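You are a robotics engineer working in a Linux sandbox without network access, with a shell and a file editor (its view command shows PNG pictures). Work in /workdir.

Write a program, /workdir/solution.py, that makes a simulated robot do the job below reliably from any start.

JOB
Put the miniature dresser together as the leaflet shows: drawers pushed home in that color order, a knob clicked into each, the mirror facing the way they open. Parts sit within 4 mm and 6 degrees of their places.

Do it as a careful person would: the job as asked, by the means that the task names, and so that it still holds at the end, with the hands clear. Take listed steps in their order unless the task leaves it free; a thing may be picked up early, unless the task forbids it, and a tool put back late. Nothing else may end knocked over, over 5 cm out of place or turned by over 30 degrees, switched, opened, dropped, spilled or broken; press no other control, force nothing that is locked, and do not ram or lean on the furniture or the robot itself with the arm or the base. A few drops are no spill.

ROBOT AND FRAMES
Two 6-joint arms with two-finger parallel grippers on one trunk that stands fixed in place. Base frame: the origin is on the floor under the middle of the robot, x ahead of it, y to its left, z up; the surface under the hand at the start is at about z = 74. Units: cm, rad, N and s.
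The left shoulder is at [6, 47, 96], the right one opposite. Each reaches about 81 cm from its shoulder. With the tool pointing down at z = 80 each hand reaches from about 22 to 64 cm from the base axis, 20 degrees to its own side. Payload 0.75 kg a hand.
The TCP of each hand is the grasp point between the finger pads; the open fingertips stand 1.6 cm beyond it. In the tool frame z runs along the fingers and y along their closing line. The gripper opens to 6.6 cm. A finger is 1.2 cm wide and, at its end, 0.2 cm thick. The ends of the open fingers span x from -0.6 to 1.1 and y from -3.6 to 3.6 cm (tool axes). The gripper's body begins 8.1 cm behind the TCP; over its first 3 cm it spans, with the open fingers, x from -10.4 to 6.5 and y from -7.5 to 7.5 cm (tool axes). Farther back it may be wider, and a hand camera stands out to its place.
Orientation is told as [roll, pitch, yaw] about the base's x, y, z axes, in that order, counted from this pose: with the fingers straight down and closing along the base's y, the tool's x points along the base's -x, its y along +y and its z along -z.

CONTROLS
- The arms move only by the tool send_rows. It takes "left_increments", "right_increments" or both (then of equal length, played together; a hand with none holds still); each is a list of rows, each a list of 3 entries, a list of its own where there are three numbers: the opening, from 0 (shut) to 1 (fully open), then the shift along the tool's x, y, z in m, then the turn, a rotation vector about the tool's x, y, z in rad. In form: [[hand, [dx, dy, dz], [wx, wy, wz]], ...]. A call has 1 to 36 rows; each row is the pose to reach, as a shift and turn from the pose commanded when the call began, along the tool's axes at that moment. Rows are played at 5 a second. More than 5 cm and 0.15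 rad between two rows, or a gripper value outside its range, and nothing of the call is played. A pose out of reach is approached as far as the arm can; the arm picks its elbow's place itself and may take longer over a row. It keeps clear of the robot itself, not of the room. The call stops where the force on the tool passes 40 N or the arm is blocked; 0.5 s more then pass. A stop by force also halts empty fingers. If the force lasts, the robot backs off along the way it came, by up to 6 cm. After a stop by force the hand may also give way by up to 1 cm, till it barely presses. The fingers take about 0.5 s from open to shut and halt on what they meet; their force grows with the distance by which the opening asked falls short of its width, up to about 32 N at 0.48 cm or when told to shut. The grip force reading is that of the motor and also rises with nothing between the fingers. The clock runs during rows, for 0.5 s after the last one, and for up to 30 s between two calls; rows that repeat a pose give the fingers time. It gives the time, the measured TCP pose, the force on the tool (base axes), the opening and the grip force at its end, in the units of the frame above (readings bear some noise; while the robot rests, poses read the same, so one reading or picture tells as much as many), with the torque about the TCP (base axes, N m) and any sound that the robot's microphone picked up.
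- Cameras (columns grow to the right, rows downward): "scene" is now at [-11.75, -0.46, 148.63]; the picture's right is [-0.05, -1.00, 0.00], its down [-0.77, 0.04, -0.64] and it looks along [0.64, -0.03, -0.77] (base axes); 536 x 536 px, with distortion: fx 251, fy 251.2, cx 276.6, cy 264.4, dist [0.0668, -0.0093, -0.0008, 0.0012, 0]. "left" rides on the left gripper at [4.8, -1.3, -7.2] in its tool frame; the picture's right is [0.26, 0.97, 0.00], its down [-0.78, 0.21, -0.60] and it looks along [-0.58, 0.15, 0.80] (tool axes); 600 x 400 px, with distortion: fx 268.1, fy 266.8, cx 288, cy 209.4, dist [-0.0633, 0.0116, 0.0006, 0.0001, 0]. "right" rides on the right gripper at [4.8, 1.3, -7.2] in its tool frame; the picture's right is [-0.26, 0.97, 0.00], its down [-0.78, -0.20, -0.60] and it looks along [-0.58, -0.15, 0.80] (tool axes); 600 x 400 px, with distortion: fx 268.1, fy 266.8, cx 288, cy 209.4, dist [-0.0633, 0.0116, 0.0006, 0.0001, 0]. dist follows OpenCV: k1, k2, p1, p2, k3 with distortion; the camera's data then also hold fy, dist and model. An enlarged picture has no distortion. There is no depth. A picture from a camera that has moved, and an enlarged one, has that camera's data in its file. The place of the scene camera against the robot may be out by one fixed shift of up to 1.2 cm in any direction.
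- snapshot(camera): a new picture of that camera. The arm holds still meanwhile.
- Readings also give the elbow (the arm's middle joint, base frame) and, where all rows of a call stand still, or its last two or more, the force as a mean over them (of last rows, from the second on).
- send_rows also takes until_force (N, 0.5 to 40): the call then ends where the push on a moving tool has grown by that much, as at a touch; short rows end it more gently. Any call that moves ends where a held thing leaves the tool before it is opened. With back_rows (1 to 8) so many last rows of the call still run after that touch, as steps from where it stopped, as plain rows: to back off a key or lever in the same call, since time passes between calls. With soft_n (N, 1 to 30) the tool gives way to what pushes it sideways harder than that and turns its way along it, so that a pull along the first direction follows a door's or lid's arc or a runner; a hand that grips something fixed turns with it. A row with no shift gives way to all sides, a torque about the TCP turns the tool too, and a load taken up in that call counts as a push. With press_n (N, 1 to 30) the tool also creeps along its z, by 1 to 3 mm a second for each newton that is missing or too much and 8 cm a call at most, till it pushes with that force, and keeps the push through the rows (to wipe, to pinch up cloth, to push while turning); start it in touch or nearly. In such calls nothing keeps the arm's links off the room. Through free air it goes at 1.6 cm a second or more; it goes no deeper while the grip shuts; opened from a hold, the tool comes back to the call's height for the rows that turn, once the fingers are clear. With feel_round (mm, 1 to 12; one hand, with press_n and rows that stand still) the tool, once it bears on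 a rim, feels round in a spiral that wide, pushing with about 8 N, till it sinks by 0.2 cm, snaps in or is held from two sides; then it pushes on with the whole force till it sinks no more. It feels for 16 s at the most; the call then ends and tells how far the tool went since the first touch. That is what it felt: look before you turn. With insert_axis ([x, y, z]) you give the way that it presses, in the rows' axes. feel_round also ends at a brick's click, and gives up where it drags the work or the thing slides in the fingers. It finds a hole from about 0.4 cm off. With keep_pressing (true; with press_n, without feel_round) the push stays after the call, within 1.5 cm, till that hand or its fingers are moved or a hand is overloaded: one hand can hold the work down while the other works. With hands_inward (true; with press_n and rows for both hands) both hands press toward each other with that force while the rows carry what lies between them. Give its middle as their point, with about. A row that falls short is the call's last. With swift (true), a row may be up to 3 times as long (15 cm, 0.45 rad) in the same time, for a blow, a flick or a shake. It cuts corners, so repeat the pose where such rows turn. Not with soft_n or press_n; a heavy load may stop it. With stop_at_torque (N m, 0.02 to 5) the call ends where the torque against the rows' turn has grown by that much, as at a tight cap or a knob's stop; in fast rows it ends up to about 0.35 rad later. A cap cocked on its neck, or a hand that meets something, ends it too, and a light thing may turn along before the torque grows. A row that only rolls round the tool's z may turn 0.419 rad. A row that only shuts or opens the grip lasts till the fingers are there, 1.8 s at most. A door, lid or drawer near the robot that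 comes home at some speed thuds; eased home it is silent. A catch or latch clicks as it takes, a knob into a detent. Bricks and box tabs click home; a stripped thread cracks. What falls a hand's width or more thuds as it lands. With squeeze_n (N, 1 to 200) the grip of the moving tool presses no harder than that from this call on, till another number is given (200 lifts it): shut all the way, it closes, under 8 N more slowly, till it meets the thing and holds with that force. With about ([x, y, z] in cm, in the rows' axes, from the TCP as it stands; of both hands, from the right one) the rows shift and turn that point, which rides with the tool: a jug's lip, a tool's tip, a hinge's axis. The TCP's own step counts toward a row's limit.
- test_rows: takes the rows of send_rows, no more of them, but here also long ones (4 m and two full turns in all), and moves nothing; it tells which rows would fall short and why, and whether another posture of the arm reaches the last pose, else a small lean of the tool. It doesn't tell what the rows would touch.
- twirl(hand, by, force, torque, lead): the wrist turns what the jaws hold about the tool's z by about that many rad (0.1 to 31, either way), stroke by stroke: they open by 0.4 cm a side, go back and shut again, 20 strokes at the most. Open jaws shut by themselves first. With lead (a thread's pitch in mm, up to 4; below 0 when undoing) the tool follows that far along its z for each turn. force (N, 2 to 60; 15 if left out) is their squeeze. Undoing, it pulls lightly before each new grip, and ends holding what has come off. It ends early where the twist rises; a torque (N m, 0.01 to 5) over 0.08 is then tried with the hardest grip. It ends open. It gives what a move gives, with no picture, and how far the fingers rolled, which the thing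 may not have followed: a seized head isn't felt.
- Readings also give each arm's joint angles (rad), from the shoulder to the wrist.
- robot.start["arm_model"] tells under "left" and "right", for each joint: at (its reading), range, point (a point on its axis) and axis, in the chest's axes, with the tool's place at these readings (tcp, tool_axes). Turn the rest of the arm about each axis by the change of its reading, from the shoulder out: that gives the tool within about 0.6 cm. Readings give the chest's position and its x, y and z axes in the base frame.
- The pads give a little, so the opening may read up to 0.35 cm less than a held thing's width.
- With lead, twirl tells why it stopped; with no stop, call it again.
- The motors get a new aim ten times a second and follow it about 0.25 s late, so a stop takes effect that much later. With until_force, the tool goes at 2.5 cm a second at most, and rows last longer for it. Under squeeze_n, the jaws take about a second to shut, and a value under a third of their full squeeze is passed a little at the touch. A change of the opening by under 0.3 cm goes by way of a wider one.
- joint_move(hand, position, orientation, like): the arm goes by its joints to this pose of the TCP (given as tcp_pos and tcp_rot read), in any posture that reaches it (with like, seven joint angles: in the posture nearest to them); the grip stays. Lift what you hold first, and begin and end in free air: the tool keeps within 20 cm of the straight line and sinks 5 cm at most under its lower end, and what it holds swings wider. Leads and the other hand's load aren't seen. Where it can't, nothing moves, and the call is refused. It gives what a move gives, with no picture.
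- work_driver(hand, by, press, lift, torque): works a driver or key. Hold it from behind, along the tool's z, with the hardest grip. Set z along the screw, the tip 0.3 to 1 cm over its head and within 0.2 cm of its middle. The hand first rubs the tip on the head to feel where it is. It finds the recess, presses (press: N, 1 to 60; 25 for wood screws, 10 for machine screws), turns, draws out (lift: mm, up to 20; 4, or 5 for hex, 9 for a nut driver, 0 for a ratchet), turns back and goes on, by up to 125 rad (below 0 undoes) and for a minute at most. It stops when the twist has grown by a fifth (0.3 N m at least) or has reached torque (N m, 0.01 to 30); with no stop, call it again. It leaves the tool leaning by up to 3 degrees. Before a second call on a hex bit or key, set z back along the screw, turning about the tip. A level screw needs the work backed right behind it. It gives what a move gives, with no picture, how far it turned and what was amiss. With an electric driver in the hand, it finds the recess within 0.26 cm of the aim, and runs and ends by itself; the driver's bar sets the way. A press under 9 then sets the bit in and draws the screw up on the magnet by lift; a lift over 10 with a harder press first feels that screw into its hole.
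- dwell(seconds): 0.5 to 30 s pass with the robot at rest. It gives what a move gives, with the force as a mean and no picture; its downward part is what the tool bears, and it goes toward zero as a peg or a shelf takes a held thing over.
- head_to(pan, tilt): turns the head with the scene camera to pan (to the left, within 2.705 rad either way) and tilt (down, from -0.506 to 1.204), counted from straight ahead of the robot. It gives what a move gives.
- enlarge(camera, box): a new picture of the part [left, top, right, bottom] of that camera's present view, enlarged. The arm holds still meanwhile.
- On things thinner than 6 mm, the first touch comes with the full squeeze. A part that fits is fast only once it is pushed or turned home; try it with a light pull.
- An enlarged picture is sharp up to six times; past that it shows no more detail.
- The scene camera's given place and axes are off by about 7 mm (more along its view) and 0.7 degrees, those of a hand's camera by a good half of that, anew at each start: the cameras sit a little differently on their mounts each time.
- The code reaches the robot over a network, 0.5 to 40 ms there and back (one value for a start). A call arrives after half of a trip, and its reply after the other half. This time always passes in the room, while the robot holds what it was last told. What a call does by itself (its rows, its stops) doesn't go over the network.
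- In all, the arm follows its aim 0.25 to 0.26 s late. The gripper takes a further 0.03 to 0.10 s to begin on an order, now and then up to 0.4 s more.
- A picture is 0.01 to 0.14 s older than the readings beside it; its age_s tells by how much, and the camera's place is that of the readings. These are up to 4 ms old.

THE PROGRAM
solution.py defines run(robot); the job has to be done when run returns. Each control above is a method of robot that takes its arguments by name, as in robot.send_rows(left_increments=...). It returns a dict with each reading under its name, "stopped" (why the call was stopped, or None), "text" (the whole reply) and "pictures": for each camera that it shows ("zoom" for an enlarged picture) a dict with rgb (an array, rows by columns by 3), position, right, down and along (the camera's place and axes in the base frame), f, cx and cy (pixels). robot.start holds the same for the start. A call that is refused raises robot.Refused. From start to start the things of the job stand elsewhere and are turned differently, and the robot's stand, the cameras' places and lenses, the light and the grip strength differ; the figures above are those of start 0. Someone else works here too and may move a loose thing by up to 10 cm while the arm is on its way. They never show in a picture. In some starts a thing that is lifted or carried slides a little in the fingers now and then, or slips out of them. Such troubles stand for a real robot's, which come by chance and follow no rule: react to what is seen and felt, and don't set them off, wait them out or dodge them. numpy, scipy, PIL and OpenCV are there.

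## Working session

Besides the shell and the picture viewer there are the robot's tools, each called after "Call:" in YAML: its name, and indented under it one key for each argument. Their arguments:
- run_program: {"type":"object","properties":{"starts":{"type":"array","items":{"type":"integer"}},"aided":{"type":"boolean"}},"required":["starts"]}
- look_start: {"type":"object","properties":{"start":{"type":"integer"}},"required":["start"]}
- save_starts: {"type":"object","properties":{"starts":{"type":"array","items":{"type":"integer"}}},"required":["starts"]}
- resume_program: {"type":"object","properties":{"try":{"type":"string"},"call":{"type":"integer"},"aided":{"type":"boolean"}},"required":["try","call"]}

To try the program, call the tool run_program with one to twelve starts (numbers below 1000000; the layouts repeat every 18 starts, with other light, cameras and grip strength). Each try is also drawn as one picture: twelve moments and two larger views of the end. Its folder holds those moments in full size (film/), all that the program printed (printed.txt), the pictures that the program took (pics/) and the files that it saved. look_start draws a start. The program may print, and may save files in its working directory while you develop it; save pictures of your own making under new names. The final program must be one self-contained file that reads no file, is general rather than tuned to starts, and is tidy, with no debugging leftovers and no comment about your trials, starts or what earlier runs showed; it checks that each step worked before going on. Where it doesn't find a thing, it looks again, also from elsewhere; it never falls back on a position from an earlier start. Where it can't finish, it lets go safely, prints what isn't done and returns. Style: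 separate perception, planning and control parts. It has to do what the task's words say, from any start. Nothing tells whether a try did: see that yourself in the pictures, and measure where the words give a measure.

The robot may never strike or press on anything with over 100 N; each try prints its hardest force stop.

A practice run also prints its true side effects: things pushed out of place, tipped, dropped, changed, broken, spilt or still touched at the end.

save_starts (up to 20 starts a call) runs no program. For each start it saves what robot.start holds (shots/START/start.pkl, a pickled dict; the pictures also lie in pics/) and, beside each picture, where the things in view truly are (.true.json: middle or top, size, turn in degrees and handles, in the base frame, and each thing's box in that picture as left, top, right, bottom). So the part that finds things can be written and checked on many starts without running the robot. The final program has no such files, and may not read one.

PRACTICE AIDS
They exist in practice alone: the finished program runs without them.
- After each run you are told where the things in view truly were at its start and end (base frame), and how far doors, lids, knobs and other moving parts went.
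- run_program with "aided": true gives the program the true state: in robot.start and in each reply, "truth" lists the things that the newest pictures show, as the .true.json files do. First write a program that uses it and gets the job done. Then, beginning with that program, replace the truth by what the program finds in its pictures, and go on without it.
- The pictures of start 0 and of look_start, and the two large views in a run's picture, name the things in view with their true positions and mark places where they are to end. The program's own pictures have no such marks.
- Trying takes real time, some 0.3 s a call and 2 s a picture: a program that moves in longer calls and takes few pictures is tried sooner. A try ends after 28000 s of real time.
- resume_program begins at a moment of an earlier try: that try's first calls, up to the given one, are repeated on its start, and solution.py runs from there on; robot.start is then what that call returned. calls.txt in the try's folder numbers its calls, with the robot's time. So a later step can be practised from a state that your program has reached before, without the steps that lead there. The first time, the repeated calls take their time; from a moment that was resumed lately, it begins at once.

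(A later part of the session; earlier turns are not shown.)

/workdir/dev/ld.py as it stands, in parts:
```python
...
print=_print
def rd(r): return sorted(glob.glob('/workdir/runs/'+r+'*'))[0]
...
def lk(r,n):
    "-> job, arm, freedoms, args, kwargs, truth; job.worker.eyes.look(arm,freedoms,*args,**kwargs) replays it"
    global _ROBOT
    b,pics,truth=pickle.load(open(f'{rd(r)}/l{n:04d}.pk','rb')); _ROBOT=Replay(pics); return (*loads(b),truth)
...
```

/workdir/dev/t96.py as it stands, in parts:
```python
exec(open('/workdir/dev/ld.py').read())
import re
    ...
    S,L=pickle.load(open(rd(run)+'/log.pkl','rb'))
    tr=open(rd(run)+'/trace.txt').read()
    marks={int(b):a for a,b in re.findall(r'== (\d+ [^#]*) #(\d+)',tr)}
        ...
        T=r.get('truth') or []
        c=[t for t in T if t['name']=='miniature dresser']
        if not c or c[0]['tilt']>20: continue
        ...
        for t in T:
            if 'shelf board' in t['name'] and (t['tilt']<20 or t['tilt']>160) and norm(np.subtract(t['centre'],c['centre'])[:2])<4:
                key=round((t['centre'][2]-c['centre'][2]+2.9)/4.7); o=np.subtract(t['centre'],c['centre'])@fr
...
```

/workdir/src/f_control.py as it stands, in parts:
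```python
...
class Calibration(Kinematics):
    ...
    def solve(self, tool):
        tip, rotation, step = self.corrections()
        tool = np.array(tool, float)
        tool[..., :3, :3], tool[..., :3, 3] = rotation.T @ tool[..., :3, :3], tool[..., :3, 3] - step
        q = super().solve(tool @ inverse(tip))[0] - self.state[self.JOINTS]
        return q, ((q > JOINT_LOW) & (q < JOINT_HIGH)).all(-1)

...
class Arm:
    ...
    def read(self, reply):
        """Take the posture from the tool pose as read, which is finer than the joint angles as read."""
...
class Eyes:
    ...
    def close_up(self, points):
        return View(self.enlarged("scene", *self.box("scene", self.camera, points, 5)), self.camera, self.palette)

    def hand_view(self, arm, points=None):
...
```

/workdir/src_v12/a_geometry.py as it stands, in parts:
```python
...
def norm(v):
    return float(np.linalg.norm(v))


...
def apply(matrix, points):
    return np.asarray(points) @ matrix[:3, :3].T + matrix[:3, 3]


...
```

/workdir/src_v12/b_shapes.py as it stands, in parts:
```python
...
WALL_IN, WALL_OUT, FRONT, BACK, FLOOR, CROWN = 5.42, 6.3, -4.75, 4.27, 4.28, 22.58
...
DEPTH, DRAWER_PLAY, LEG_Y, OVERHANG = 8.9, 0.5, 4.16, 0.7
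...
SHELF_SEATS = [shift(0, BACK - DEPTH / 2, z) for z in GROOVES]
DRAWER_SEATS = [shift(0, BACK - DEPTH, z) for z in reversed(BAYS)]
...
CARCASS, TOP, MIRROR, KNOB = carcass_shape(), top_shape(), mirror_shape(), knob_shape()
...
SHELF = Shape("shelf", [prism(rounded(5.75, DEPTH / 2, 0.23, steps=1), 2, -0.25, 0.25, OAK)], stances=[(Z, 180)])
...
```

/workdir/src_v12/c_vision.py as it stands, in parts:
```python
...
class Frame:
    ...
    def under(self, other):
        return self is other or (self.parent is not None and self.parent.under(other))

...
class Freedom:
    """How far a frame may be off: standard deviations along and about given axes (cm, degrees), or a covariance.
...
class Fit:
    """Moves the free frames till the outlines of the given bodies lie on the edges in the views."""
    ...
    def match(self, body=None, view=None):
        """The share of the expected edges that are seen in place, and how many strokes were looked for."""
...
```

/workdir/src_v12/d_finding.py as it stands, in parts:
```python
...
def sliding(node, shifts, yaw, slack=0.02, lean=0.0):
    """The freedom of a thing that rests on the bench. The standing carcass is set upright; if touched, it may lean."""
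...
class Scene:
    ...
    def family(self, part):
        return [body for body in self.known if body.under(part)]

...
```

View /workdir/v/a.png

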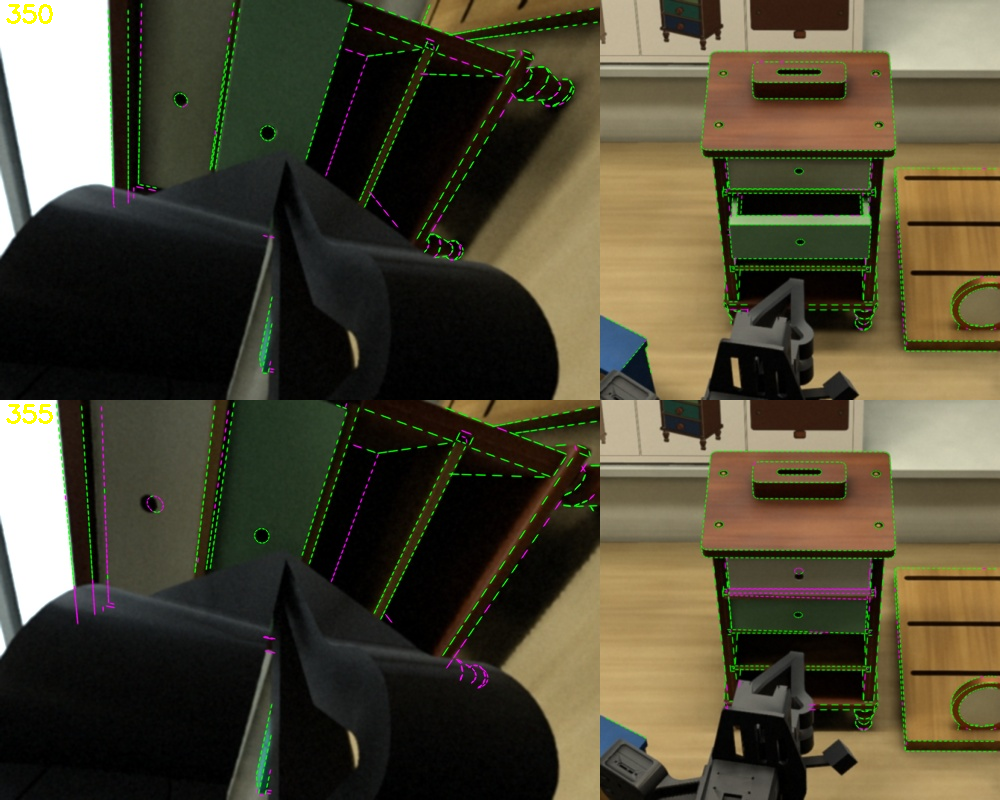

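```bash
cd /workdir; sed -n 246,302p src/e_planning.py; sed -n 1,130p src/d_finding.py
```

```text
        out, self.depth, self.release, sure = self.KINDS[shape]
        self.depth = SLOT_DEPTH if base.shape is RACK else self.depth
        out = np.rint(out @ twin[:3, :3])
        self.tip, self.inside, self.allowance = frame(out, X, out * (shape.hull @ out).min()), self.depth - sure, np.zeros(3)

    @property
    def out(self):
        return (self.frame.world @ self.tip)[:3, 2]

    def place(self, cost=0.0):
        return Place(self.pose(self.release), self.depth + 2.0 - self.release, cost, self.out)

    def pose(self, height, x=0.0, y=0.0, yaw=0.0, tilt=0.0):
        """The part's pose with its tip this high over the seat; x runs along the part's width.

        A drawer enters the middle of its bay and then sinks onto the shelf.
        """
        y += np.interp(height, (4.5, 7.5), (0, DRAWER_PLAY / 2)) * (self.shape in DRAWERS)
        return self.frame.world @ self.tip @ shift(x, y, height) @ spin(Z, yaw) @ spin(Y, tilt) @ inverse(self.tip)

    def offset(self, part):
        """Shift and turn of a part's tip from its seated pose."""
        return difference(inverse(self.pose(0) @ self.tip) @ part.world @ self.tip, np.eye(4))

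    def way_in(self, attempt):
        """The offsets at which the part is measured and at which it is aimed, and the stages that then lead it inside.

        A stage has its offsets, and the point along the part's width that has to be inside after it. A shelf goes
        in corner by corner, the first from within the carcass, and a wiggle makes each find its groove. The other
        parts go round in small circles; those with round pegs first try it straight.
        """
        depth, (x, y) = self.depth, self.AIMS[attempt]
        if self.shape is SHELF:
            tilt, corner, shares = 0.07, SHELF.high[0], np.linspace(0, 1, 33)
            wiggle = np.sin(8 * np.pi * shares) * np.interp(shares, (0, 0.4, 0.8, 1), (0.2, 0.4, 0.4, 0.2)) * (1.3 if attempt else 1) / corner
            first = [(depth + h, x - 0.6, y, yaw, tilt) for h, yaw in zip(np.linspace(0.6, -0.12, 8), wiggle)]
            first += [(depth - 0.12, x - 0.45 + 0.75 * done, y, yaw, tilt) for done, yaw in zip(shares, wiggle)]
            second = [(depth - 0.25 - 0.7 * done, x + 0.1 + 0.2 * done, y - corner * yaw, yaw, tilt) for done, yaw in zip(shares, wiggle / 2)]
            return (depth + 1.3, x - 0.6, y, 0, tilt), (depth + 0.7, x - 0.6, y, 0, tilt), [(first, corner), (second, -corner)]
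        turns = np.linspace(0, 3, 25)
        circle = np.exp(2j * np.pi * turns)
        if self.shape in DRAWERS:
            way = [(8.6 - 0.3 * done, x + spot.real, y + 0.7 * spot.imag) for done, spot in zip(turns, np.minimum(0.1 + 0.1 * turns, 0.28) * circle)]
            return (depth + 0.45, x, y), (depth - 0.5, x, y), [([(8.9, x, y), *way, (7.65,), (7.6,)], 0)]
        way = [(depth - 0.15 - 0.08 * done, x + spot.real, y + spot.imag) for done, spot in zip(turns, np.minimum(0.1 * turns, 0.2) * circle)]
        way = way if attempt or self.shape is MIRROR else way[:1]
        way = [(depth, x, y), *way, *((h, x, y) for h in np.linspace(depth - 0.4, self.inside - 0.35, 3))]
        return (depth + 0.75, x, y), (depth + 0.15, x, y), [(way, 0)]


class Move:
    """One pick and place. The grip refers to the part's pose `start`, and to the place's pose turned by `twin`."""

    def __init__(self, arm, grip, start, place, twin, last):
        self.arm, self.grip, self.start, self.place, self.twin, self.last = arm, grip, start, place, twin, last
        self.end = place.world @ twin



# ======================================================================================
# Perception: colours, and finding the parts
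# ======================================================================================

class Palette:
    """Tells how much a colour looks like a material, with the bench top as the white balance."""

    BENCH_RGB = np.array([170.0, 152.0, 105.0])
    # For each material: (log brightness, log red/green, log green/blue) from dark to bright, and the two spreads.
    TONES = {
        BENCH: ([(4.3, 0.14, 0.42), (4.9, 0.11, 0.35), (5.15, 0.10, 0.33)], (0.025, 0.04)),
        MAHOGANY: ([(2.6, 0.7, 0.4), (3.4, 0.62, 0.59), (4.0, 0.48, 0.44), (4.55, 0.38, 0.3)], (0.06, 0.11)),
        OAK: ([(3.1, 0.4, 0.72), (4.0, 0.34, 0.79), (4.8, 0.22, 0.54), (5.1, 0.19, 0.5)], (0.035, 0.07)),
        COPPER: ([(2.4, 0.36, 0.1), (2.8, 0.72, 0.32), (3.2, 0.82, 0.64), (3.5, 0.71, 0.84), (3.9, 0.62, 0.77), (4.45, 0.47, 0.53),
                  (5.2, 0.39, 0.44)], (0.05, 0.11)),
        CREAM: ([(3.6, 0.05, 0.16), (4.2, 0.07, 0.26), (5.4, 0.03, 0.21), (5.7, 0.02, 0.16)], (0.025, 0.04)),
        GREEN: ([(3.3, -0.26, 0.46), (4.3, -0.22, 0.42), (5.4, -0.2, 0.27)], (0.035, 0.06)),
        TEAL: ([(2.7, -0.75, 0.1), (3.8, -1.0, 0.14), (5.0, -0.82, 0.05)], (0.14, 0.06)),
        BLUE: ([(2.5, -0.2, -0.3), (3.4, -0.44, -0.39), (4.8, -0.45, -0.36)], (0.06, 0.06)),
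        ROBOT: ([(2.3, 0.0, 0.07), (4.3, 0.0, 0.07)], (0.07, 0.1)),
        HOLE: ([(2.2, 0.4, 0.15), (3.9, 0.2, 0.3)], (0.5, 0.5)),
        GLASS: ([(4.3, 0.08, 0.32), (5.2, 0.0, 0.18)], (0.06, 0.1)),
        STEEL: ([(2.7, 0.05, 0.4), (5.3, 0.15, 0.4)], (0.2, 0.3)),
        UNKNOWN: ([(2.0, 0.0, 0.0), (6.0, 0.0, 0.0)], (9.0, 9.0)),
    }
    LEVELS = np.arange(2.0, 6.0, 0.05)

    def __init__(self, bench_rgb):
        self.gain = (self.BENCH_RGB / bench_rgb).astype(np.float32)
        self.table = np.zeros((len(self.TONES), len(self.LEVELS), 5), np.float32)
        for material, (knots, spreads) in self.TONES.items():
            levels, reds, greens = np.array(knots).T
            grain = 1.5 / np.exp(self.LEVELS)
            beyond = (self.LEVELS - np.clip(self.LEVELS, levels[0], levels[-1])) / 0.15
            self.table[material] = np.c_[np.interp(self.LEVELS, levels, reds), np.interp(self.LEVELS, levels, greens),
                                         np.hypot(spreads[0], grain), np.hypot(spreads[1], grain), beyond ** 2]

    def likeness(self, colours, material, tolerance=1.0):
        logs = np.log(colours * self.gain + 8)
        level = np.clip((logs.mean(-1) - self.LEVELS[0]) / 0.05, 0, len(self.LEVELS) - 1).astype(int)
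        red, green, red_spread, green_spread, beyond = np.moveaxis(self.table[material, level], -1, 0)
        miss = ((logs[..., 0] - logs[..., 1] - red) / red_spread) ** 2 + ((logs[..., 1] - logs[..., 2] - green) / green_spread) ** 2
        clipped = colours.max(-1) > 246
        miss = np.where(clipped, miss / 6, miss) + np.where(clipped & (material == CREAM), 0, beyond)
        return np.exp(-0.25 * np.maximum(miss / tolerance ** 2 - 2, 0))

    @classmethod
    def of_bench(cls, colours):
        """The palette for a set of colours of which the bench top makes up the largest part."""
        logs = np.log(colours + 8) @ np.array([[1, -1, 0], [0, 1, -1], [0.1, 0.1, 0.1]]).T
        logs, colours = (values[(logs[:, 0] > -0.05) & (logs[:, 1] > 0.1)] for values in (logs, colours))
        if len(logs) < 40:
            return None
        near = np.linalg.norm(logs[::len(logs) // 200 + 1, None] - logs, axis=2) < 0.06
        return cls(np.median(colours[near[near.sum(1).argmax()]], 0))


def pixel_grid(low, high, step):
    return np.stack(np.meshgrid(np.arange(low[0], high[0], step), np.arange(low[1], high[1], step)), -1).astype(float)


def stitch(pictures):
    """One wide picture from enlarged pictures of the same camera."""
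    f = pictures[0]["f"]
    corners = np.array([(np.array([(0, 0), p["rgb"].shape[1::-1]]) - (p["cx"], p["cy"])) * f / p["f"] for p in pictures])
    low, high = np.ceil([corners[:, 0, 0].min(), corners[:, 0, 1].max()]), np.floor([corners[:, 1, 0].max(), corners[:, 1, 1].min()])
    width, height = (high - low).astype(int)
    nearest = np.abs(np.arange(width)[:, None] + low[0] - corners[:, :, 0].mean(1)).argmin(1)
    rgb = np.zeros((height, width, 3), np.uint8)
    for k, p in enumerate(pictures):
        scale = p["f"] / f
        warp = np.c_[np.eye(2) * scale, (low + 0.5) * scale + (p["cx"] - 0.5, p["cy"] - 0.5)]
        tile = cv2.warpAffine(np.asarray(p["rgb"]), warp, (width, height), flags=cv2.INTER_CUBIC | cv2.WARP_INVERSE_MAP, borderMode=cv2.BORDER_REPLICATE)
        rgb[:, nearest == k] = tile[:, nearest == k]
    return {"rgb": rgb, "f": f, "cx": -low[0], "cy": -low[1]}


def resting(shape, up, yaw, spot, level=TABLE):
    """The pose of a shape that rests with its own direction `up` upward and its middle over the spot."""
    rotation = turn(Z * yaw) @ frame(up, X if abs(up[0]) < 0.5 else Y)[:3, :3].T
    middle = rotation @ shape.centre
    return pose(rotation, (spot[0] - middle[0], spot[1] - middle[1], level - (shape.hull @ rotation[2]).min()))


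def settled(shape, world):
    """Where a part comes to rest that is let go at this pose: a knob tips onto its side."""
    if shape is not KNOB:
        return world
    return resting(KNOB, KNOB.stances[2][0], heading(world[:, 2]) - np.pi / 2, apply(world, KNOB.centre))


def holder_places(holder):
    return [holder.world @ shift(x, y, HOLDER_HEIGHT) for x, y in HOLDER_HOLES]


def rack_slots(shape):
    """Where the mirror or the shelves stand in the rack, in its frame."""
    upright = shift(z=RACK_HEIGHT - SLOT_DEPTH) @ spin(Z, -np.pi / 2)
    if shape is MIRROR:
        return [shift(RACK_SLOTS[0], 0, 0.05) @ upright]
    return [shift(x, 0, DEPTH / 2) @ upright @ spin(X, -np.pi / 2) for x in RACK_SLOTS[1:]]


def sliding(node, shifts, yaw, slack=0.02, lean=0.0):
    """The freedom of a thing that rests on the bench. The standing carcass is set upright; if touched, it may lean."""
    world, jumps = node.world, [(0, 0, 0, 0, 0, way * 3.6 * yaw) for way in (-1, 1)]
    if node.shape is not CARCASS or world[2, 2] < 0.995:
        return Freedom(node, (shifts, shifts, slack), (5 * slack, 5 * slack, yaw), jumps=jumps)
    node.put(resting(CARCASS, Z, heading(world[:, 0]), world[:2, 3]))
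    return Freedom(node, (shifts, shifts, slack), (5 * slack + lean, 5 * slack + lean / 2, yaw), node.world, apply(node.world, (0, LEG_Y, 0)), jumps=jumps)


def coverage(view, body, scenery, tolerance=1.4):
    """How well the colours suit a body's visible faces, and what share of the body is in sight."""
    pixels, depths = view.project(apply(body.world, body.shape.hull))
    if depths.min() < 1:
        pixels = np.array([(0, 0), view.size])
    low, high = pixels.min(0), pixels.max(0)
    grid = pixel_grid(low, high, max(1.0, math.sqrt(np.prod(high - low) / 500))).reshape(-1, 2)
    eye, rays = view.camera.world[:3, 3], view.rays(grid)
    distance, owner, material, _ = cast(eye, rays, [body])
    whole = (owner == 0).sum()
    shown = np.flatnonzero((owner == 0) & view.inside(grid))
    shown = shown[cast(eye, rays[shown], [other for other in scenery if other is not body])[0] > distance[shown] - 0.05]
    if len(shown) < 8:
        return 0.0, 0.0
    colours = view.sample(grid[shown, None])[:, 0]
    return float(np.average(view.palette.likeness(colours, material[shown], tolerance), weights=lit(colours))), len(shown) / whole
```

```bash
cd /workdir; sed -n 130,400p src/d_finding.py
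```

```text
    return float(np.average(view.palette.likeness(colours, material[shown], tolerance), weights=lit(colours))), len(shown) / whole


def quality(fit, *bodies, tolerance=1.4):
    """From 0 to 1: how well edges and colours bear fitted bodies out, in the views that show enough of them."""
    scores, weights = [], []
    for view, body in itertools.product(fit.views, bodies):
        (edges, strokes), (colours, shown) = fit.match(body, view), coverage(view, body, fit.scenery, tolerance)
        if strokes > 2.5 and shown > 0.12:
            scores.append(edges * (0.45 + 0.55 * colours))
            weights.append(strokes * shown)
    return float(np.average(scores, weights=weights)) if scores else None


class Search:
    """Looks in one view for parts whose place is not known, among the things that are.

    `closer` gives an enlarged view of some points. What looks like a small part is judged in that.
    """

    FAINT, FAIR, SURE = 0.45, 0.62, 0.7

    def __init__(self, view, scenery, closer=None):
        self.view, self.scenery, self.closer = view, scenery, closer

    def seeds(self, shape, count):
        """Pixels over the bench with much of a shape's colour that no known thing accounts for."""
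        view, stride = self.view, 3
        grid = pixel_grid((0, 0), view.size // stride, 1) * stride + (stride - 1) / 2
        evidence = np.max([view.material_map(stride, paint) for paint in shape.paints], 0)
        evidence = evidence * (1 - view.material_map(stride, BENCH) * (view.small(stride).max(2) < 246))
        spots = view.on_level(grid.reshape(-1, 2), TABLE + min(shape.radius / 2, 7))
        ends = {body.shape: body.world[0, 3] for body in self.scenery}
        allowed = (view.on_level(grid.reshape(-1, 2), TABLE)[:, 0] > ends[WORKTOP]) & (spots[:, 0] < ends.get(SILL, 68) + 2) & (np.abs(spots[:, 1]) < 62)
        evidence = evidence * (allowed.reshape(evidence.shape) & (evidence > 0.2))
        ids, eye = np.flatnonzero(evidence), view.camera.world[:3, 3]
        expected = cast(eye, view.rays(grid.reshape(-1, 2)[ids]), self.scenery)[2]
        suits = view.palette.likeness(view.small(stride).reshape(-1, 3)[ids], expected, 1.4)
        evidence.flat[ids] *= np.where(np.isin(expected, (UNKNOWN, BENCH)), 1, 1 - suits)
        if not evidence.any():
            return
        size = shape.radius * view.f / np.median(np.linalg.norm(spots[evidence.ravel() > 0] - eye, axis=1)) / stride
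        density = cv2.GaussianBlur(evidence, (0, 0), 0.45 * size)
        if shape.radius < 3:
            density -= cv2.GaussianBlur(evidence, (0, 0), 1.6 * size)
        for _ in range(count):
            row, column = np.unravel_index(density.argmax(), density.shape)
            if density[row, column] < 0.04:
                return
            yield grid[row, column]
            cv2.circle(density, (int(column), int(row)), int(0.9 * size) + 1, 0, -1)

    def levels(self, shape, seed):
        """The heights that a shape seen at this pixel may rest on."""
        eye = self.view.camera.world[:3, 3]
        rays = self.view.rays(seed + pixel_grid((-1, -1), (2, 2), 1).reshape(-1, 2) * 0.4 * shape.radius * self.view.f / (eye[2] - TABLE))
        distance, owner, material, normal = cast(eye, rays, self.scenery)
        heights = np.round(eye[2] + rays[:, 2] * distance, 1)[(normal[:, 2] > 0.95) & ~np.isin(material, (ROBOT, UNKNOWN, BENCH))]
        return sorted({TABLE, *(height for height in heights if (np.abs(heights - height) < 0.2).sum() > 4)})

    def poses(self, shape, seed, stances):
        """Every resting pose that puts the shape's middle on this pixel, and a knob's places in the holder."""
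        for (up, period), level in itertools.product(stances, self.levels(shape, seed)):
            height = apply(resting(shape, up, 0, (0, 0), level), shape.centre)[2]
            spot = self.view.on_level(seed, height)[0]
            for yaw in range(0, max(period, 1), 15 if shape.radius > 3 else 30):
                yield resting(shape, up, math.radians(yaw), spot, level)
        for holder in (body for body in self.scenery if shape is KNOB and body.shape is HOLDER):
            for place in holder_places(holder):
                if norm(self.view.on_level(seed, place[2, 3] + 1)[0] - place[:3, 3]) < 2.5:
                    yield place

    def plausible(self, part):
        """A factor for a fitted pose: lower where it overlaps another thing, higher in a hole of the holder."""
        others = [body for body in self.scenery if body.shape.pieces[0].material != ROBOT]
        for holder in (body for body in others if part.shape is KNOB and body.shape is HOLDER):
            if part.world[2, 2] > 0.9 and min(norm(place[:3, 3] - part.world[:3, 3]) for place in holder_places(holder)) < 0.3:
                return 1.1
        depth = Obstacles(others).distance(apply(part.world, np.vstack([part.shape.hull, part.shape.centre]))).min()
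        return 1.0 if depth > -0.3 else 0.8

    def best(self, part, poses, riders=(), fits=6, extra=()):
        """Sweep the view from each pose, fit the likeliest ones, leave the part at the best and give its quality."""
        view, bodies, trials = self.view, [part, *riders], []
        scenery = self.scenery + bodies
        for candidate in poses:
            part.put(candidate)
            size = part.shape.radius * view.f / norm(part.middle - view.camera.world[:3, 3])
            outlines = [o for o in (Outline(view, body, scenery, 70) for body in bodies) if len(o.edge) > 3]
            for score, step in sweep(outlines, 0.6 * size + 4, int(np.clip(size / 20, 1, 4)), 2) if outlines else ():
                pixel = view.project(part.middle)[0] + step
                trials.append((score, shift(*(view.on_level(pixel, part.middle[2])[0] - part.middle)) @ candidate, size))
        best = (0.0, part.world)
        for _, candidate, size in sorted(trials, key=lambda trial: -trial[0])[:fits]:
            part.put(candidate)
            reach = int(np.clip(size / 7, 4, 18))
            fit = Fit([view], bodies, [sliding(part, 0.12 * part.shape.radius, 9), *extra], scenery).run((reach, max(4, reach // 2)))
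            scores = [score for body in bodies if (score := quality(fit, body)) is not None]
            score = np.mean(scores or 0.0) * self.plausible(part)
            best = max(best, (score, part.world), key=lambda entry: entry[0])
            fit.set(0 * fit.values)
        part.put(best[1])
        return best[0]

    def confirm(self, part):
        """The quality of the best pose, about where the part is now, in an enlarged view."""
        closer = Search(self.closer(part.middle + 4 * np.vstack([np.eye(3), -np.eye(3)])), self.scenery)
        return closer.best(part, [part.world, *closer.poses(part.shape, closer.view.project(part.middle)[0], part.shape.stances)])

    def find(self, part, riders=(), unusual=False):
        """Put the part where the view shows it best; the quality of that, or 0 if it is not to be seen."""
        shape, best = part.shape, (0.0, part.world)
        stances = shape.stances if unusual else shape.stances[:shape.usual]
        for seed in self.seeds(shape, 4):
            score = self.best(part, self.poses(shape, seed, stances), riders, 5 + len(stances))
            if shape.radius < 3 and self.FAINT < score < self.SURE + 0.12:
                score = self.confirm(part)
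            best = max(best, (score, part.world), key=lambda entry: entry[0])
            if score > self.SURE:
                break
        part.put(best[1])
        return best[0]


CLUTTER_HEIGHT = 7.5


class Scene:
    """What is known of the things on the bench. Only the things listed in `known` have a place."""

    CELLS = np.stack(np.meshgrid(np.arange(12.5, 68), np.arange(-59.5, 60), indexing="ij"), -1)

    def __init__(self):
        self.bench, self.sill, self.rack, self.holder, self.carcass, self.top, self.mirror = (
            Frame(shift(16, 0, TABLE), None, shape) for shape in (WORKTOP, SILL, RACK, HOLDER, CARCASS, TOP, MIRROR))
        self.shelves = [Frame(np.eye(4), None, SHELF) for _ in GROOVES]
        self.drawers = [Frame(np.eye(4), None, shape) for shape in DRAWERS]
        self.knobs = [Frame(np.eye(4), None, KNOB) for _ in DRAWERS]
        self.parts = [*self.drawers, self.carcass, self.top, self.holder, *self.shelves, self.mirror, *self.knobs]
        self.known = [self.bench]
        self.bare, self.cluttered = np.zeros((2, *self.CELLS.shape[:2]), bool)
        self.clutter = []

    def loose(self):
        """The known things that neither a hand nor the carcass holds."""
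        return [part for part in self.parts if part in self.known and part.parent is None]

    def solids(self):
        """All that a hand has to keep off."""
        return self.known + self.clutter + [Frame(LEAFLETS_ON_SILL, self.sill, LEAFLETS)] * (self.sill in self.known)

    def family(self, part):
        return [body for body in self.known if body.under(part)]

    def anchors(self):
        return [body for body in self.known if body not in (self.bench, self.sill)]

    def forget(self, part):
        """The part is not where it was thought to be. What was fitted into it is kept with it."""
        part.attach(None)
        self.known = [body for body in self.known if not body.under(part)]

    def remember(self, part):
        self.known += [body for body in self.parts if body.under(part) and body not in self.known]

    def find_rack(self, view, robot):
        """The rack with the shelves and the mirror in it; it also gives a first measure of the camera's place."""
        riders = [self.mirror, *self.shelves]
        for rider, slot in zip(riders, rack_slots(MIRROR) + rack_slots(SHELF)):
            rider.parent, rider.local = self.rack, slot
        search = Search(view, self.known + robot)
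        for yaws, seed in itertools.product(((0,), range(0, 360, 15)), list(search.seeds(RACK, 5))):
            poses = [resting(RACK, Z, math.radians(yaw), view.on_level(seed, TABLE + 3)[0]) for yaw in yaws]
            if search.best(self.rack, poses, riders, 4, [Freedom(view.camera, 1, 0.7)]) > Search.FAIR:
                self.known += [self.rack, *riders, self.sill]
                self.adjust(view, robot, (14, 7))
                return True
        return False

    def adjust(self, view, robot, reaches=()):
        """Fit the scene camera's place and all resting things together."""
        bodies = self.anchors()
        freedoms = [Freedom(view.camera, 1, 0.7)] + [sliding(body, 1, 2) for body in bodies if body.parent is None]
        Fit([view], bodies, freedoms, self.known + robot).run(reaches).polish()
        self.bench.put(shift(self.rack.middle[0] - EDGE_BEFORE_RACK, 0, TABLE))
        self.sill.put(shift(self.rack.middle[0] + SILL_BEHIND_RACK, self.rack.middle[1], TABLE))

    def check(self, view, robot):
        """Follow the loose parts that have shifted a little, and forget those that the view shows to be gone."""
        for part in self.loose():
            scenery, bodies = self.known + robot, self.family(part)
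            if coverage(view, part, [body for body in scenery if not body.under(part)])[1] < 0.3:
                continue
            fit = Fit([view], bodies, [sliding(part, 0.3, 2, 0.03)], scenery).solve()
            score = quality(fit, *bodies)
            if score is None or score < Search.FAIR - 0.1:
                fit.set(0 * fit.values)
                if score is not None:
                    self.forget(part)

    def missing(self):
        return [part for part in self.parts if part not in self.known and part.parent is None]

    def search(self, view, robot, closer, unusual=False):
        """Look for the missing parts; those in front first, as they hide the others."""
        for needed in (Search.SURE, Search.FAIR):
            hopeless = set()
            for part in self.missing():
                if part.shape not in hopeless and (needed == Search.SURE or part.shape.radius > 3):
                    before, riders = part.world, [body for body in self.parts if body is not part and body.under(part)]
                    if Search(view, self.known + robot, closer).find(part, riders, unusual) > needed:
                        self.remember(part)
                    else:
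                        part.put(before)
                        hopeless.add(part.shape)

    def open_spots(self):
        """Points just over the bench where a small part could lie."""
        spots = np.insert(self.CELLS[::2, ::2].reshape(-1, 2), 2, TABLE + 1.2, 1)
        across = self.CELLS[0, self.bare.mean(0) > 0.2, 1]
        spots = spots[(spots[:, 0] > self.bench.world[0, 3]) & (spots[:, 1] > across.min()) & (spots[:, 1] < across.max())]
        return spots[Obstacles([body for body in self.solids() if body is not self.bench]).distance(spots) > 0.9]

    def in_sight(self, eye, spots):
        return cast(eye, unit(spots - eye), self.known)[0] > np.linalg.norm(spots - eye, axis=1)

    def map_bench(self, view, robot):
        """Note where the bench is bare or bears a part that can be taken away, and where other things lie on it."""
        points, grid = np.insert(self.CELLS, 2, TABLE, -1), self.bare.shape
        pixels, eye = view.project(points)[0], view.camera.world[:3, 3]
        open_bench = (cast(eye, unit(points - eye).reshape(-1, 3), self.known + robot)[2] == BENCH).reshape(grid)
        shown = cv2.erode((open_bench & view.inside(pixels)).astype(np.uint8), np.ones((3, 3))).astype(bool)
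        colours = view.sample(pixels)
        wooden = view.palette.likeness(colours, BENCH, 2.5) > 0.4
        logs, bright = np.log(colours + 8), (colours * view.palette.gain / Palette.BENCH_RGB).mean(-1) > 0.55
        counted = (shown & wooden & bright).astype(np.float32)[..., None]
        miss = logs - cv2.blur(logs * counted, (15, 15)) / (cv2.blur(counted, (15, 15))[..., None] + 1e-6)
        plain = wooden & (np.abs(miss[..., 0] - miss[..., 2]) < 0.13) & (np.abs(miss.mean(-1)) < 0.2)
        covered = Obstacles([part for part in self.loose() if part is not self.holder]).distance(points + 0.5 * Z) < 2.5
        self.bare |= (shown & wooden) | covered
        front, right = ((self.bare.mean(axis) > 0.3).argmax() + 3 for axis in (1, 0))
        on_bench = (self.CELLS >= self.CELLS[front, right]).all(-1) & (points[..., 0] < self.sill.world[0, 3] - 2)
        self.cluttered = np.where(shown, ~plain & on_bench, self.cluttered) & ~covered
        self.clutter = []
        patches = cv2.morphologyEx(self.cluttered.astype(np.uint8), cv2.MORPH_CLOSE, np.ones((3, 3), np.uint8))
        for column, row, columns, rows, area in cv2.connectedComponentsWithStats(patches)[2][1:]:
            if area > max(5, rows * columns / 5) and min(rows, columns) > 2:
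                patch = block((0, rows), (0, columns), (0, min(CLUTTER_HEIGHT, max(rows, columns))), UNKNOWN)
                self.clutter.append(Frame(shift(*self.CELLS[row, column] - 0.5, TABLE), None, Shape("clutter", [patch])))

    def room_at(self, points):
        """How far these points are, in plan, from anything that is not known to be bare bench."""
        room = cv2.distanceTransform(np.pad(self.bare & (Obstacles(self.clutter).distance(np.insert(self.CELLS, 2, TABLE, -1)) > 0), 1).astype(np.uint8), cv2.DIST_L2, 5) - 0.5
        cells = np.clip(np.rint(points[..., :2] - self.CELLS[0, 0]).astype(int) + 1, 0, np.array(room.shape) - 1)
        return room[cells[..., 0], cells[..., 1]]
```

```bash
cd /workdir; cat > dev/t98.py <<'E'
exec(open('/workdir/dev/ld.py').read())
import re
def prot(S,view,seats,robot):
    c=S.carcass; scenery=S.known+robot
    for p,l in seats: p.local=l
    Fit([view],[c]+[S.top]*S.top.under(c),[sliding(c,0.2,1)],scenery).solve()
    out=[]
    for p,l in seats:
        fit=Fit([view],S.family(p),[Freedom(p,(0.05,0.4,0.02),(0.1,0.1,0.7),c.world)],scenery).solve()
        out.append((l[1,3]-p.local[1,3],*fit.match()))
    return out
errs=[]
for run in sys.argv[1:]:
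    tr=open(rd(run)+'/trace.txt').read()
    tr=tr[tr.index('== 7 '):]
    ns=[int(m[0]) for m in re.findall(r'#(\d+) look . \S+ \S+ hand \S+ \S+ \| (cream|green|teal|blue) [^|]*\| carcass[^|]*\n(?!        seen)',tr)]
    for n in ns:
        job,arm,fr,a,k,T=lk(run,n)
        E=job.worker.eyes; S=job.scene
        d=fr[0].node
        if abs(d.local[1,3]-(BACK-DEPTH))>1: continue
        E.hand_view(arm); v=E.close_up(apply(S.carcass.world,CARCASS.hull))
        seats=[(s,l) for s,l in zip(S.shelves+S.drawers,SHELF_SEATS+DRAWER_SEATS) if s.under(S.carcass)]
        seats.sort(key=lambda e:-e[1][2,3])
        t0=time.time(); res=prot(S,v,seats,E.robot_bodies); t0=time.time()-t0
        c=[t for t in T if t['name']=='miniature dresser'][0]; y=math.radians(c['yaw']); f=np.array([math.sin(y),-math.cos(y),0])
        s=''
        for (p,l),r in zip(seats,res):
            tt=[t for t in T if ('shelf board' in t['name'] or 'drawer' in t['name']) and abs(t['centre'][2]-74-l[2,3])<0.6 and norm(np.subtract(t['centre'],c['centre'])[:2])<4]
            o=np.subtract(tt[0]['centre'],c['centre'])@f-0.2 if tt else np.nan
            errs.append((p.shape is SHELF,o,r[0],r[1],r[2]))
            s+=' %s %.1f/%.2f%s'%(p.name[0],o,r[0],'!(%.2f %d)'%r[1:] if abs(o-r[0])>0.2 else '')
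        print(run[4:],n,s,'%.1fs'%t0)
e=np.array(errs); e=e[np.isfinite(e[:,1])]
for k in (0,1):
    x=e[e[:,0]==k]; print(k,len(x),np.percentile(x[:,2]-x[:,1],[1,10,50,90,99]))
E
(OMP_NUM_THREADS=1 python dev/t98.py 029_start53 029_start43 029_start49 029_start36 > /tmp/o1 &  OMP_NUM_THREADS=1 python dev/t98.py 029_start50 029_start51 029_start57 029_start41 029_start46 > /tmp/o2; wait); cat /tmp/o1 /tmp/o2
```

```text
start53 318  c -0.0/0.05 s -0.0/0.10 s -0.0/0.07 s -0.0/0.09 0.2s
start53 355  c 0.7/0.63 s 0.7/0.13!(0.69 3) g 0.3/0.18 s 0.1/0.06 s 0.1/0.06 0.3s
start53 397  c 0.6/0.62 s 0.6/0.13!(0.62 3) g 0.2/0.34 s -0.0/-0.08 t 1.0/0.05!(0.45 23) s -0.0/-0.10 0.3s
start53 402  c 0.7/0.65 s 0.7/0.05!(0.71 2) g 0.2/0.34 s 0.1/-0.13!(0.48 2) t 0.1/0.01 s -0.0/0.08 0.3s
start53 415  c 0.7/0.62 s 0.7/0.13!(0.56 4) g 0.2/0.59!(0.56 46) s 0.1/-0.05 t 0.1/0.02 s -0.0/0.07 0.3s
start53 418  c 0.7/0.62 s 0.7/0.06!(0.50 2) g 0.2/0.16 s 0.1/0.21 t 0.1/0.02 s -0.0/0.07 0.3s
start53 428  c 0.7/0.63 s 0.7/0.00!(0.00 0) g 0.2/0.17 s 0.1/0.22 t 0.1/0.01 s -0.0/0.06 0.2s
start53 431  c 0.7/0.62 s 0.7/0.00!(0.00 0) g 0.2/0.16 s 0.1/0.22 t 0.1/0.02 s -0.0/0.07 0.2s
start53 441  c 0.7/0.62 s 0.6/0.09!(0.54 4) g 0.2/0.33 s 0.1/-0.08 t 0.1/0.02 s -0.0/0.09 b 1.1/0.22!(0.49 20) 0.3s
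start53 446  c 0.7/0.63 s 0.6/0.07!(0.63 2) g 0.2/0.34 s 0.1/-0.11!(0.49 2) t 0.1/0.05 s -0.0/0.09 b 0.1/0.13 0.3s
start53 491  c 0.7/0.65 s 0.7/0.15!(0.56 2) g 0.3/0.20 s 0.1/0.22 t 0.2/0.08 s 0.1/0.11 b 0.1/0.04 0.4s
start53 529  c 0.6/0.58 s 0.5/0.10!(0.49 2) g 0.2/0.27 s 0.1/0.24 t 0.1/0.01 s 0.1/0.06 b 0.1/0.00 0.4s
start53 570  c 0.6/0.55 s 0.5/0.05!(0.67 2) g 0.2/0.19 s 0.1/0.22 t 0.1/0.02 s 0.1/0.09 b 0.1/0.07 0.5s
start53 611  c 0.0/0.07 s 0.5/0.55 g 0.2/0.22 s 0.1/0.19 t 0.1/0.12 s 0.1/0.14 b 0.0/-0.05 0.5s
start43 323  c 0.1/0.09 s 0.4/0.43 s 0.1/0.09 s 0.1/0.16 0.2s
start43 374  c 0.1/0.09 s 0.3/0.35 g 0.1/0.09 s 0.1/0.15 s 0.1/0.12 0.2s
start43 424  c 0.1/0.10 s 0.3/0.35 g 0.1/0.10 s 0.1/0.15 t 0.2/0.21 s 0.1/0.00 0.3s
start43 463  c 0.2/0.09 s 0.4/0.35 g 0.1/0.09 s 0.1/0.13 t 0.2/0.16 s 0.1/0.22 b 1.1/0.25!(0.40 20) 0.3s
start43 468  c 0.1/0.09 s 0.3/0.34 g 0.1/0.08 s 0.1/0.13 t 0.2/0.14 s 0.1/0.23 b 0.3/0.23 0.3s
start43 508  c 0.1/0.07 s 0.2/0.31 g 0.1/0.10 s 0.1/0.17 t 0.1/-0.02 s -0.0/0.24!(0.44 14) b -0.0/0.07 0.4s
start43 548  c 0.0/0.08 s 0.2/0.36 g 0.1/0.14 s -0.0/0.18 t -0.0/-0.04 s -0.0/0.07 b -0.0/0.00 0.4s
start43 606  c 0.1/0.08 s 0.3/0.31 g 0.1/0.12 s 0.1/0.19 t 0.1/-0.01 s 0.1/0.14 b 0.1/0.00 0.4s
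start43 659  c 0.1/0.02 s 0.3/0.21 g 0.1/0.01 s 0.1/0.07 t 0.1/-0.02 s 0.1/0.02 b 0.1/0.03 0.5s
start49 332  c -0.0/-0.05 s 0.1/0.05 s 0.1/0.06 s -0.0/0.06 0.2s
start49 366  c 0.3/0.25 s 0.3/0.29 g 0.2/0.12 s 0.1/0.03 s 0.1/0.04 0.3s
start49 396  c 0.3/0.24 s 0.3/0.28 g 0.2/0.13 s 0.1/0.00 s 0.1/-0.23!(0.81 16) 0.2s
start49 399  c 0.3/0.24 s 0.3/0.28 g 0.2/0.12 s 0.1/-0.01 s 0.1/-0.12!(0.00 0) 0.2s
start49 403  c 0.3/-0.51!(0.96 7) s 0.3/-0.45!(0.92 34) g 0.2/-0.61!(0.95 27) s 0.1/-0.19!(0.06 7) s 0.1/0.00 0.2s
start49 406  c 0.3/0.24 s 0.3/0.29 g 0.2/0.24 s 0.1/-0.09 s 0.1/-0.11!(0.10 1) 0.3s
start49 416  c 0.3/0.27 s 0.3/0.30 g 0.2/0.22 s -0.0/-0.13 t 0.5/0.49 s -0.0/-0.12 0.3s
start49 421  c 0.3/0.27 s 0.3/0.29 g 0.2/0.30 s -0.0/-0.15 t -0.0/-0.03 s -0.0/0.02 0.3s
start49 451  c 0.3/0.25 s 0.3/0.30 g 0.2/0.12 s -0.0/0.18 t -0.0/-0.07 s -0.0/-0.00 0.3s
start49 454  c 0.3/0.26 s 0.3/0.30 g 0.2/0.13 s -0.0/0.17 t -0.0/-0.07 s -0.0/-0.01 0.3s
start49 458  c 0.3/0.25 s 0.3/0.31 g 0.2/0.13 s -0.0/0.13 t -0.0/-0.11 s -0.0/-0.04 0.3s
start49 461  c 0.3/0.25 s 0.3/0.29 g 0.2/0.11 s -0.0/0.16 t -0.0/-0.07 s -0.0/-0.03 0.3s
start49 471  c 0.4/0.26 s 0.3/0.30 g 0.2/0.11 s 0.1/0.22 t 0.1/-0.04 s 0.1/0.03 b 0.7/0.70 0.3s
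start49 476  c 0.3/0.26 s 0.3/0.30 g 0.2/0.12 s -0.0/0.18 t 0.1/-0.03 s -0.0/0.02 b 0.0/0.00 0.3s
start36 260  c -0.0/-0.03 s -0.0/0.05 s 0.1/-0.21!(0.84 23) s -0.0/0.11 0.3s
start36 298  c -0.0/0.01 s -0.0/0.06 g 0.1/0.08 s -0.0/0.12 s -0.0/0.10 0.3s
start36 394  c -0.0/0.02 s -0.0/0.07 g 0.1/0.06 s -0.0/0.10 t 0.1/0.12 s -0.0/0.09 0.4s
start36 423  c -0.0/-0.05 s -0.0/0.03 g 0.1/0.05 s -0.0/0.08 t 0.1/0.10 s -0.0/0.08 0.3s
start36 426  c -0.0/-0.00 s -0.0/0.06 g 0.1/0.04 s -0.0/0.07 t 0.1/0.10 s -0.0/0.08 0.3s
start36 432  c -0.0/-0.03 s -0.0/0.04 g 0.1/0.04 s -0.0/0.07 t 0.1/0.08 s -0.0/0.10 0.3s
start36 435  c -0.0/0.01 s -0.0/0.06 g 0.1/0.06 s -0.0/0.07 t 0.1/0.03 s -0.0/0.09 0.4s
start36 446  c 0.1/-0.00 s 0.1/0.06 g 0.1/0.05 s 0.1/0.09 t 0.2/0.11 s 0.1/0.07 b 1.0/0.07!(0.45 26) 0.4s
start36 451  c -0.0/-0.00 s 0.1/0.06 g 0.1/0.06 s -0.0/0.09 t 0.1/0.13 s -0.0/0.08 b 0.2/0.16 0.4s
start36 506  c 0.1/0.05 s 0.1/0.11 g 0.1/0.07 s 0.1/0.12 t 0.2/0.10 s 0.1/0.16 b 0.1/0.03 0.5s
start36 543  c 0.1/0.06 s 0.1/0.12 g 0.1/0.10 s -0.0/0.14 t 0.1/-0.06 s -0.0/0.00 b 0.0/0.00 0.4s
start36 584  c -0.0/0.03 s -0.0/0.08 g 0.0/0.02 s 0.0/0.08 t 0.0/0.04 s -0.0/0.07 b 0.0/0.12 0.5s
start36 622  c 0.1/0.01 s 0.1/0.08 g 0.1/0.02 s 0.1/0.10 t 0.1/0.07 s 0.1/0.11 b 0.1/0.11 0.6s
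0 154 [-0.9  -0.11 -0.04  0.03  0.14]
1 150 [-0.7  -0.29  0.02  0.12  0.18]
start50 305  c 0.1/-0.05 s 0.2/0.09 s 0.2/0.22 s 0.1/0.12 0.2s
start50 338  c 0.1/-0.02 s 0.1/0.06 g 0.2/0.13 s 0.2/0.18 s 0.1/0.10 0.3s
start50 371  c 0.1/0.03 s 0.1/0.06 g 0.2/0.05 s 0.1/0.07 t 0.2/0.04 s 0.1/0.09 0.3s
start50 410  c 0.1/-0.01 s 0.1/0.06 g 0.2/0.06 s 0.1/0.09 t 0.2/0.05 s 0.1/0.09 b 0.3/0.29 0.4s
start50 573  c 0.1/0.06 s 0.1/0.11 g 0.2/0.10 s 0.1/0.12 t 0.2/0.09 s 0.1/0.11 b 0.1/0.06 0.4s
start50 613  c 0.1/0.09 s 0.1/0.14 g 0.1/0.13 s -0.0/0.15 t -0.0/-0.13 s -0.0/0.00 b 0.1/0.00 0.3s
start50 650  c 0.1/0.13 s 0.1/0.19 g 0.1/0.10 s 0.1/0.16 t 0.1/0.07 s 0.1/0.14 b 0.1/0.14 0.4s
start50 690  c 0.1/0.03 s 0.1/0.09 g 0.1/0.06 s 0.1/0.13 t 0.1/0.01 s 0.1/0.00 b 0.1/0.00 0.4s
start51 331  c -0.0/-0.01 s 0.1/0.07 s 0.1/0.16 s 0.1/0.10 0.2s
start51 370  c 0.1/0.02 s 0.1/0.06 g 0.1/0.03 s 0.2/0.13 s 0.1/0.09 0.2s
start51 400  c 0.1/0.02 s 0.1/0.07 g 0.1/0.05 s 0.2/0.16 s 0.1/-0.16!(0.94 12) 0.2s
start51 403  c 0.1/0.01 s 0.1/0.06 g 0.1/0.05 s 0.2/0.14 s 0.1/0.00 0.2s
start51 411  c 0.1/0.01 s 0.1/0.07 g 0.1/0.06 s 0.2/0.17 s 0.1/0.00 0.2s
start51 414  c 0.1/0.00 s 0.1/0.06 g 0.1/0.06 s 0.2/0.16 s 0.1/0.00 0.2s
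start51 424  c 0.1/0.03 s -0.0/0.07 g -0.0/0.02 s 0.1/0.09 t 0.6/0.68 s -0.0/-0.13 0.3s
start51 429  c 0.1/0.04 s 0.1/0.08 g 0.1/0.06 s 0.1/0.10 t 0.1/0.09 s 0.1/0.11 0.3s
start51 464  c 0.1/0.04 s 0.1/0.08 g 0.1/0.00 s 0.1/0.09 t 0.1/0.03 s -0.0/0.08 b 1.0/0.20!(0.44 24) 0.4s
start51 469  c 0.1/0.04 s -0.0/0.08 g 0.0/0.01 s 0.1/0.09 t 0.0/0.05 s -0.0/0.09 b -0.0/0.04 0.4s
start51 517  c 0.1/0.11 s 0.1/0.14 g 0.1/0.06 s 0.1/0.14 t 0.1/0.09 s 0.1/0.14 b 0.1/0.06 0.4s
start51 558  c 0.1/0.15 s -0.0/0.18 g 0.1/0.12 s 0.1/0.20 t -0.0/-0.02 s -0.0/0.18 b -0.0/0.00 0.4s
start51 594  c -0.0/0.07 s -0.0/0.13 g -0.0/0.09 s 0.1/0.20 t -0.0/0.07 s -0.0/0.15 b -0.0/0.10 0.5s
start51 646  c -0.0/0.09 s -0.0/0.16 g -0.0/0.12 s 0.1/0.24 t -0.0/0.11 s -0.0/0.17 b -0.0/0.00 0.5s
start57 287  c 0.1/-0.05 s 0.3/0.24 s 0.2/0.15 s 0.1/-0.22!(0.74 16) 0.3s
start57 328  c 0.1/0.04 s 0.1/0.05 g 0.1/0.02 s 0.1/0.09 s 0.1/0.00 0.2s
start57 381  c 0.1/0.04 s 0.1/0.06 g 0.1/0.04 s 0.1/0.10 t 0.1/0.04 s 0.1/0.09 0.3s
start57 395  c 0.1/0.03 s 0.1/0.06 g 0.1/0.02 s 0.1/0.09 t 0.1/-0.05 s 0.1/0.07 0.3s
start57 398  c 0.1/0.03 s 0.1/0.07 g 0.1/0.03 s 0.1/0.09 t 0.1/-0.01 s 0.1/0.08 0.3s
start57 404  c 0.1/0.01 s 0.1/0.07 g 0.1/0.05 s 0.1/0.09 t 0.1/0.05 s 0.1/0.11 0.3s
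start57 407  c 0.1/0.02 s 0.1/0.07 g 0.1/0.04 s 0.1/0.09 t 0.1/0.06 s 0.1/0.09 0.4s
start57 418  c -0.0/0.03 s -0.0/0.07 g -0.0/0.01 s -0.0/0.08 t 0.0/0.02 s 0.0/0.05 b 1.0/0.13!(0.64 25) 0.4s
start57 423  c -0.0/0.03 s -0.0/0.07 g -0.0/0.03 s -0.0/0.09 t 0.0/0.01 s 0.0/0.07 b 0.0/0.13 0.4s
start57 457  c 0.1/0.06 s 0.1/0.10 g 0.1/0.04 s 0.1/0.12 t 0.1/0.04 s 0.1/0.06 b 0.1/0.08 0.5s
start57 497  c 0.1/0.11 s 0.1/0.14 g 0.1/0.09 s 0.1/0.16 t 0.0/0.06 s -0.0/0.10 b 0.0/0.10 0.5s
start57 533  c -0.0/0.12 s 0.1/0.29 g 0.0/0.06 s -0.0/0.17 t 0.0/0.09 s 0.0/0.12 b 0.0/0.11 0.5s
start57 569  c 0.0/0.07 s 0.2/0.33 g 0.1/0.05 s 0.1/0.20 t 0.0/-0.03 s 0.1/0.00 b 0.0/0.00 0.5s
start41 351  c 0.2/0.11 s 0.0/0.07 s 0.0/-0.25!(0.89 16) s 0.0/0.09 0.2s
start41 386  c 0.1/0.09 s 0.0/0.19 g 0.1/0.02 s 0.0/0.08 s 0.0/0.08 0.2s
start41 418  c 0.1/0.09 s 0.0/-0.01 g 0.1/0.02 s 0.0/0.09 s 0.0/0.00 0.2s
start41 421  c 0.1/0.09 s 0.0/-0.02 g 0.1/0.02 s 0.0/0.08 s 0.0/0.00 0.2s
start41 427  c 0.1/0.10 s 0.0/0.01 g 0.1/0.03 s 0.0/0.12 s 0.0/0.00 0.2s
start41 430  c 0.1/0.10 s 0.0/0.25!(0.66 22) g 0.1/0.02 s 0.0/0.10 s 0.0/0.00 0.2s
start41 440  c 0.1/0.10 s -0.0/0.20!(0.90 19) g 0.1/0.01 s -0.0/0.06 t -0.0/-0.20!(0.95 10) s -0.0/0.06 0.3s
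start41 478  c 0.2/0.09 s 0.1/0.19 g 0.1/-0.00 s 0.1/0.06 t 0.1/-0.09 s 0.1/0.03 b 1.1/0.11!(0.43 19) 0.4s
start41 483  c 0.2/0.10 s 0.1/0.00 g 0.1/0.01 s 0.1/0.06 t 0.1/-0.19!(0.97 15) s 0.1/0.05 b 0.2/0.15 0.3s
start46 377  c 0.1/0.11 s 0.1/0.16 s 0.1/0.14 s 0.1/0.17 0.2s
start46 392  c 0.1/0.12 s 0.1/0.17 s 0.1/0.24 s 0.1/0.00 0.2s
start46 395  c 0.1/0.12 s 0.1/0.16 s 0.1/0.00 s 0.1/0.00 0.2s
start46 401  c 0.1/0.11 s 0.1/0.16 s 0.1/0.00 s 0.1/0.00 0.2s
start46 404  c 0.1/0.13 s 0.1/0.15 s 0.1/0.00 s 0.1/0.00 0.2s
start46 414  c 0.1/0.13 s -0.0/0.15 g 0.2/0.35 s -0.0/-0.09 s -0.0/-0.26!(0.77 5) 0.2s
start46 419  c 0.1/0.12 s -0.0/0.15 g -0.0/0.12 s -0.0/0.17 s -0.0/0.00 0.2s
start46 468  c -0.0/0.08 s -0.0/0.11 g -0.0/0.07 s -0.0/0.12 t 1.0/-0.13!(0.65 15) s -0.0/-0.05 0.3s
start46 473  c -0.0/0.08 s -0.0/0.12 g -0.0/0.07 s -0.0/0.12 t 0.1/0.10 s -0.0/0.12 0.3s
start46 512  c 0.1/0.08 s 0.1/0.10 g 0.1/0.06 s 0.1/0.12 t 0.2/-0.13!(0.96 16) s 0.1/0.07 b 1.1/0.13!(0.43 19) 0.3s
start46 517  c 0.1/0.08 s 0.1/0.15 g 0.1/0.04 s 0.1/0.11 t 0.2/-0.04!(0.84 23) s 0.1/0.09 b 1.2/0.16!(0.36 19) 0.3s
start46 522  c 0.1/0.07 s 0.1/0.14 g -0.0/0.03 s -0.0/0.11 t 0.1/0.08 s -0.0/0.12 b 1.0/0.10!(0.36 18) 0.3s
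start46 532  c 0.1/0.07 s 0.1/0.11 g -0.0/0.05 s -0.0/0.10 t 0.1/0.07 s -0.0/0.19 b 1.0/0.08!(0.48 20) 0.3s
start46 537  c 0.1/0.07 s 0.1/0.10 g -0.0/0.05 s -0.0/0.10 t 0.1/0.08 s -0.0/0.11 b 1.0/0.10!(0.41 19) 0.3s
start46 542  c 0.1/0.07 s -0.0/0.11 g -0.0/0.05 s -0.0/0.10 t 0.1/0.08 s -0.0/0.09 b 1.0/0.08!(0.31 18) 0.3s
start46 547  c 0.1/0.06 s -0.0/0.11 g -0.0/0.06 s -0.0/0.10 t 0.1/-0.09 s -0.0/0.06 b 1.0/0.12!(0.42 20) 0.3s
start46 562  c 0.1/0.07 s -0.0/0.11 g -0.0/0.09 s -0.0/0.12 t 0.1/0.08 s -0.0/0.13 b 0.1/-0.07 0.3s
start46 599  c -0.0/0.09 s -0.0/0.12 g 0.0/0.08 s -0.0/0.14 t 0.1/0.03 s -0.0/0.12 b -0.0/0.06 0.3s
0 182 [-1.   -0.16 -0.04  0.08  0.12]
1 186 [-0.25 -0.1   0.01  0.13  0.2 ]
```

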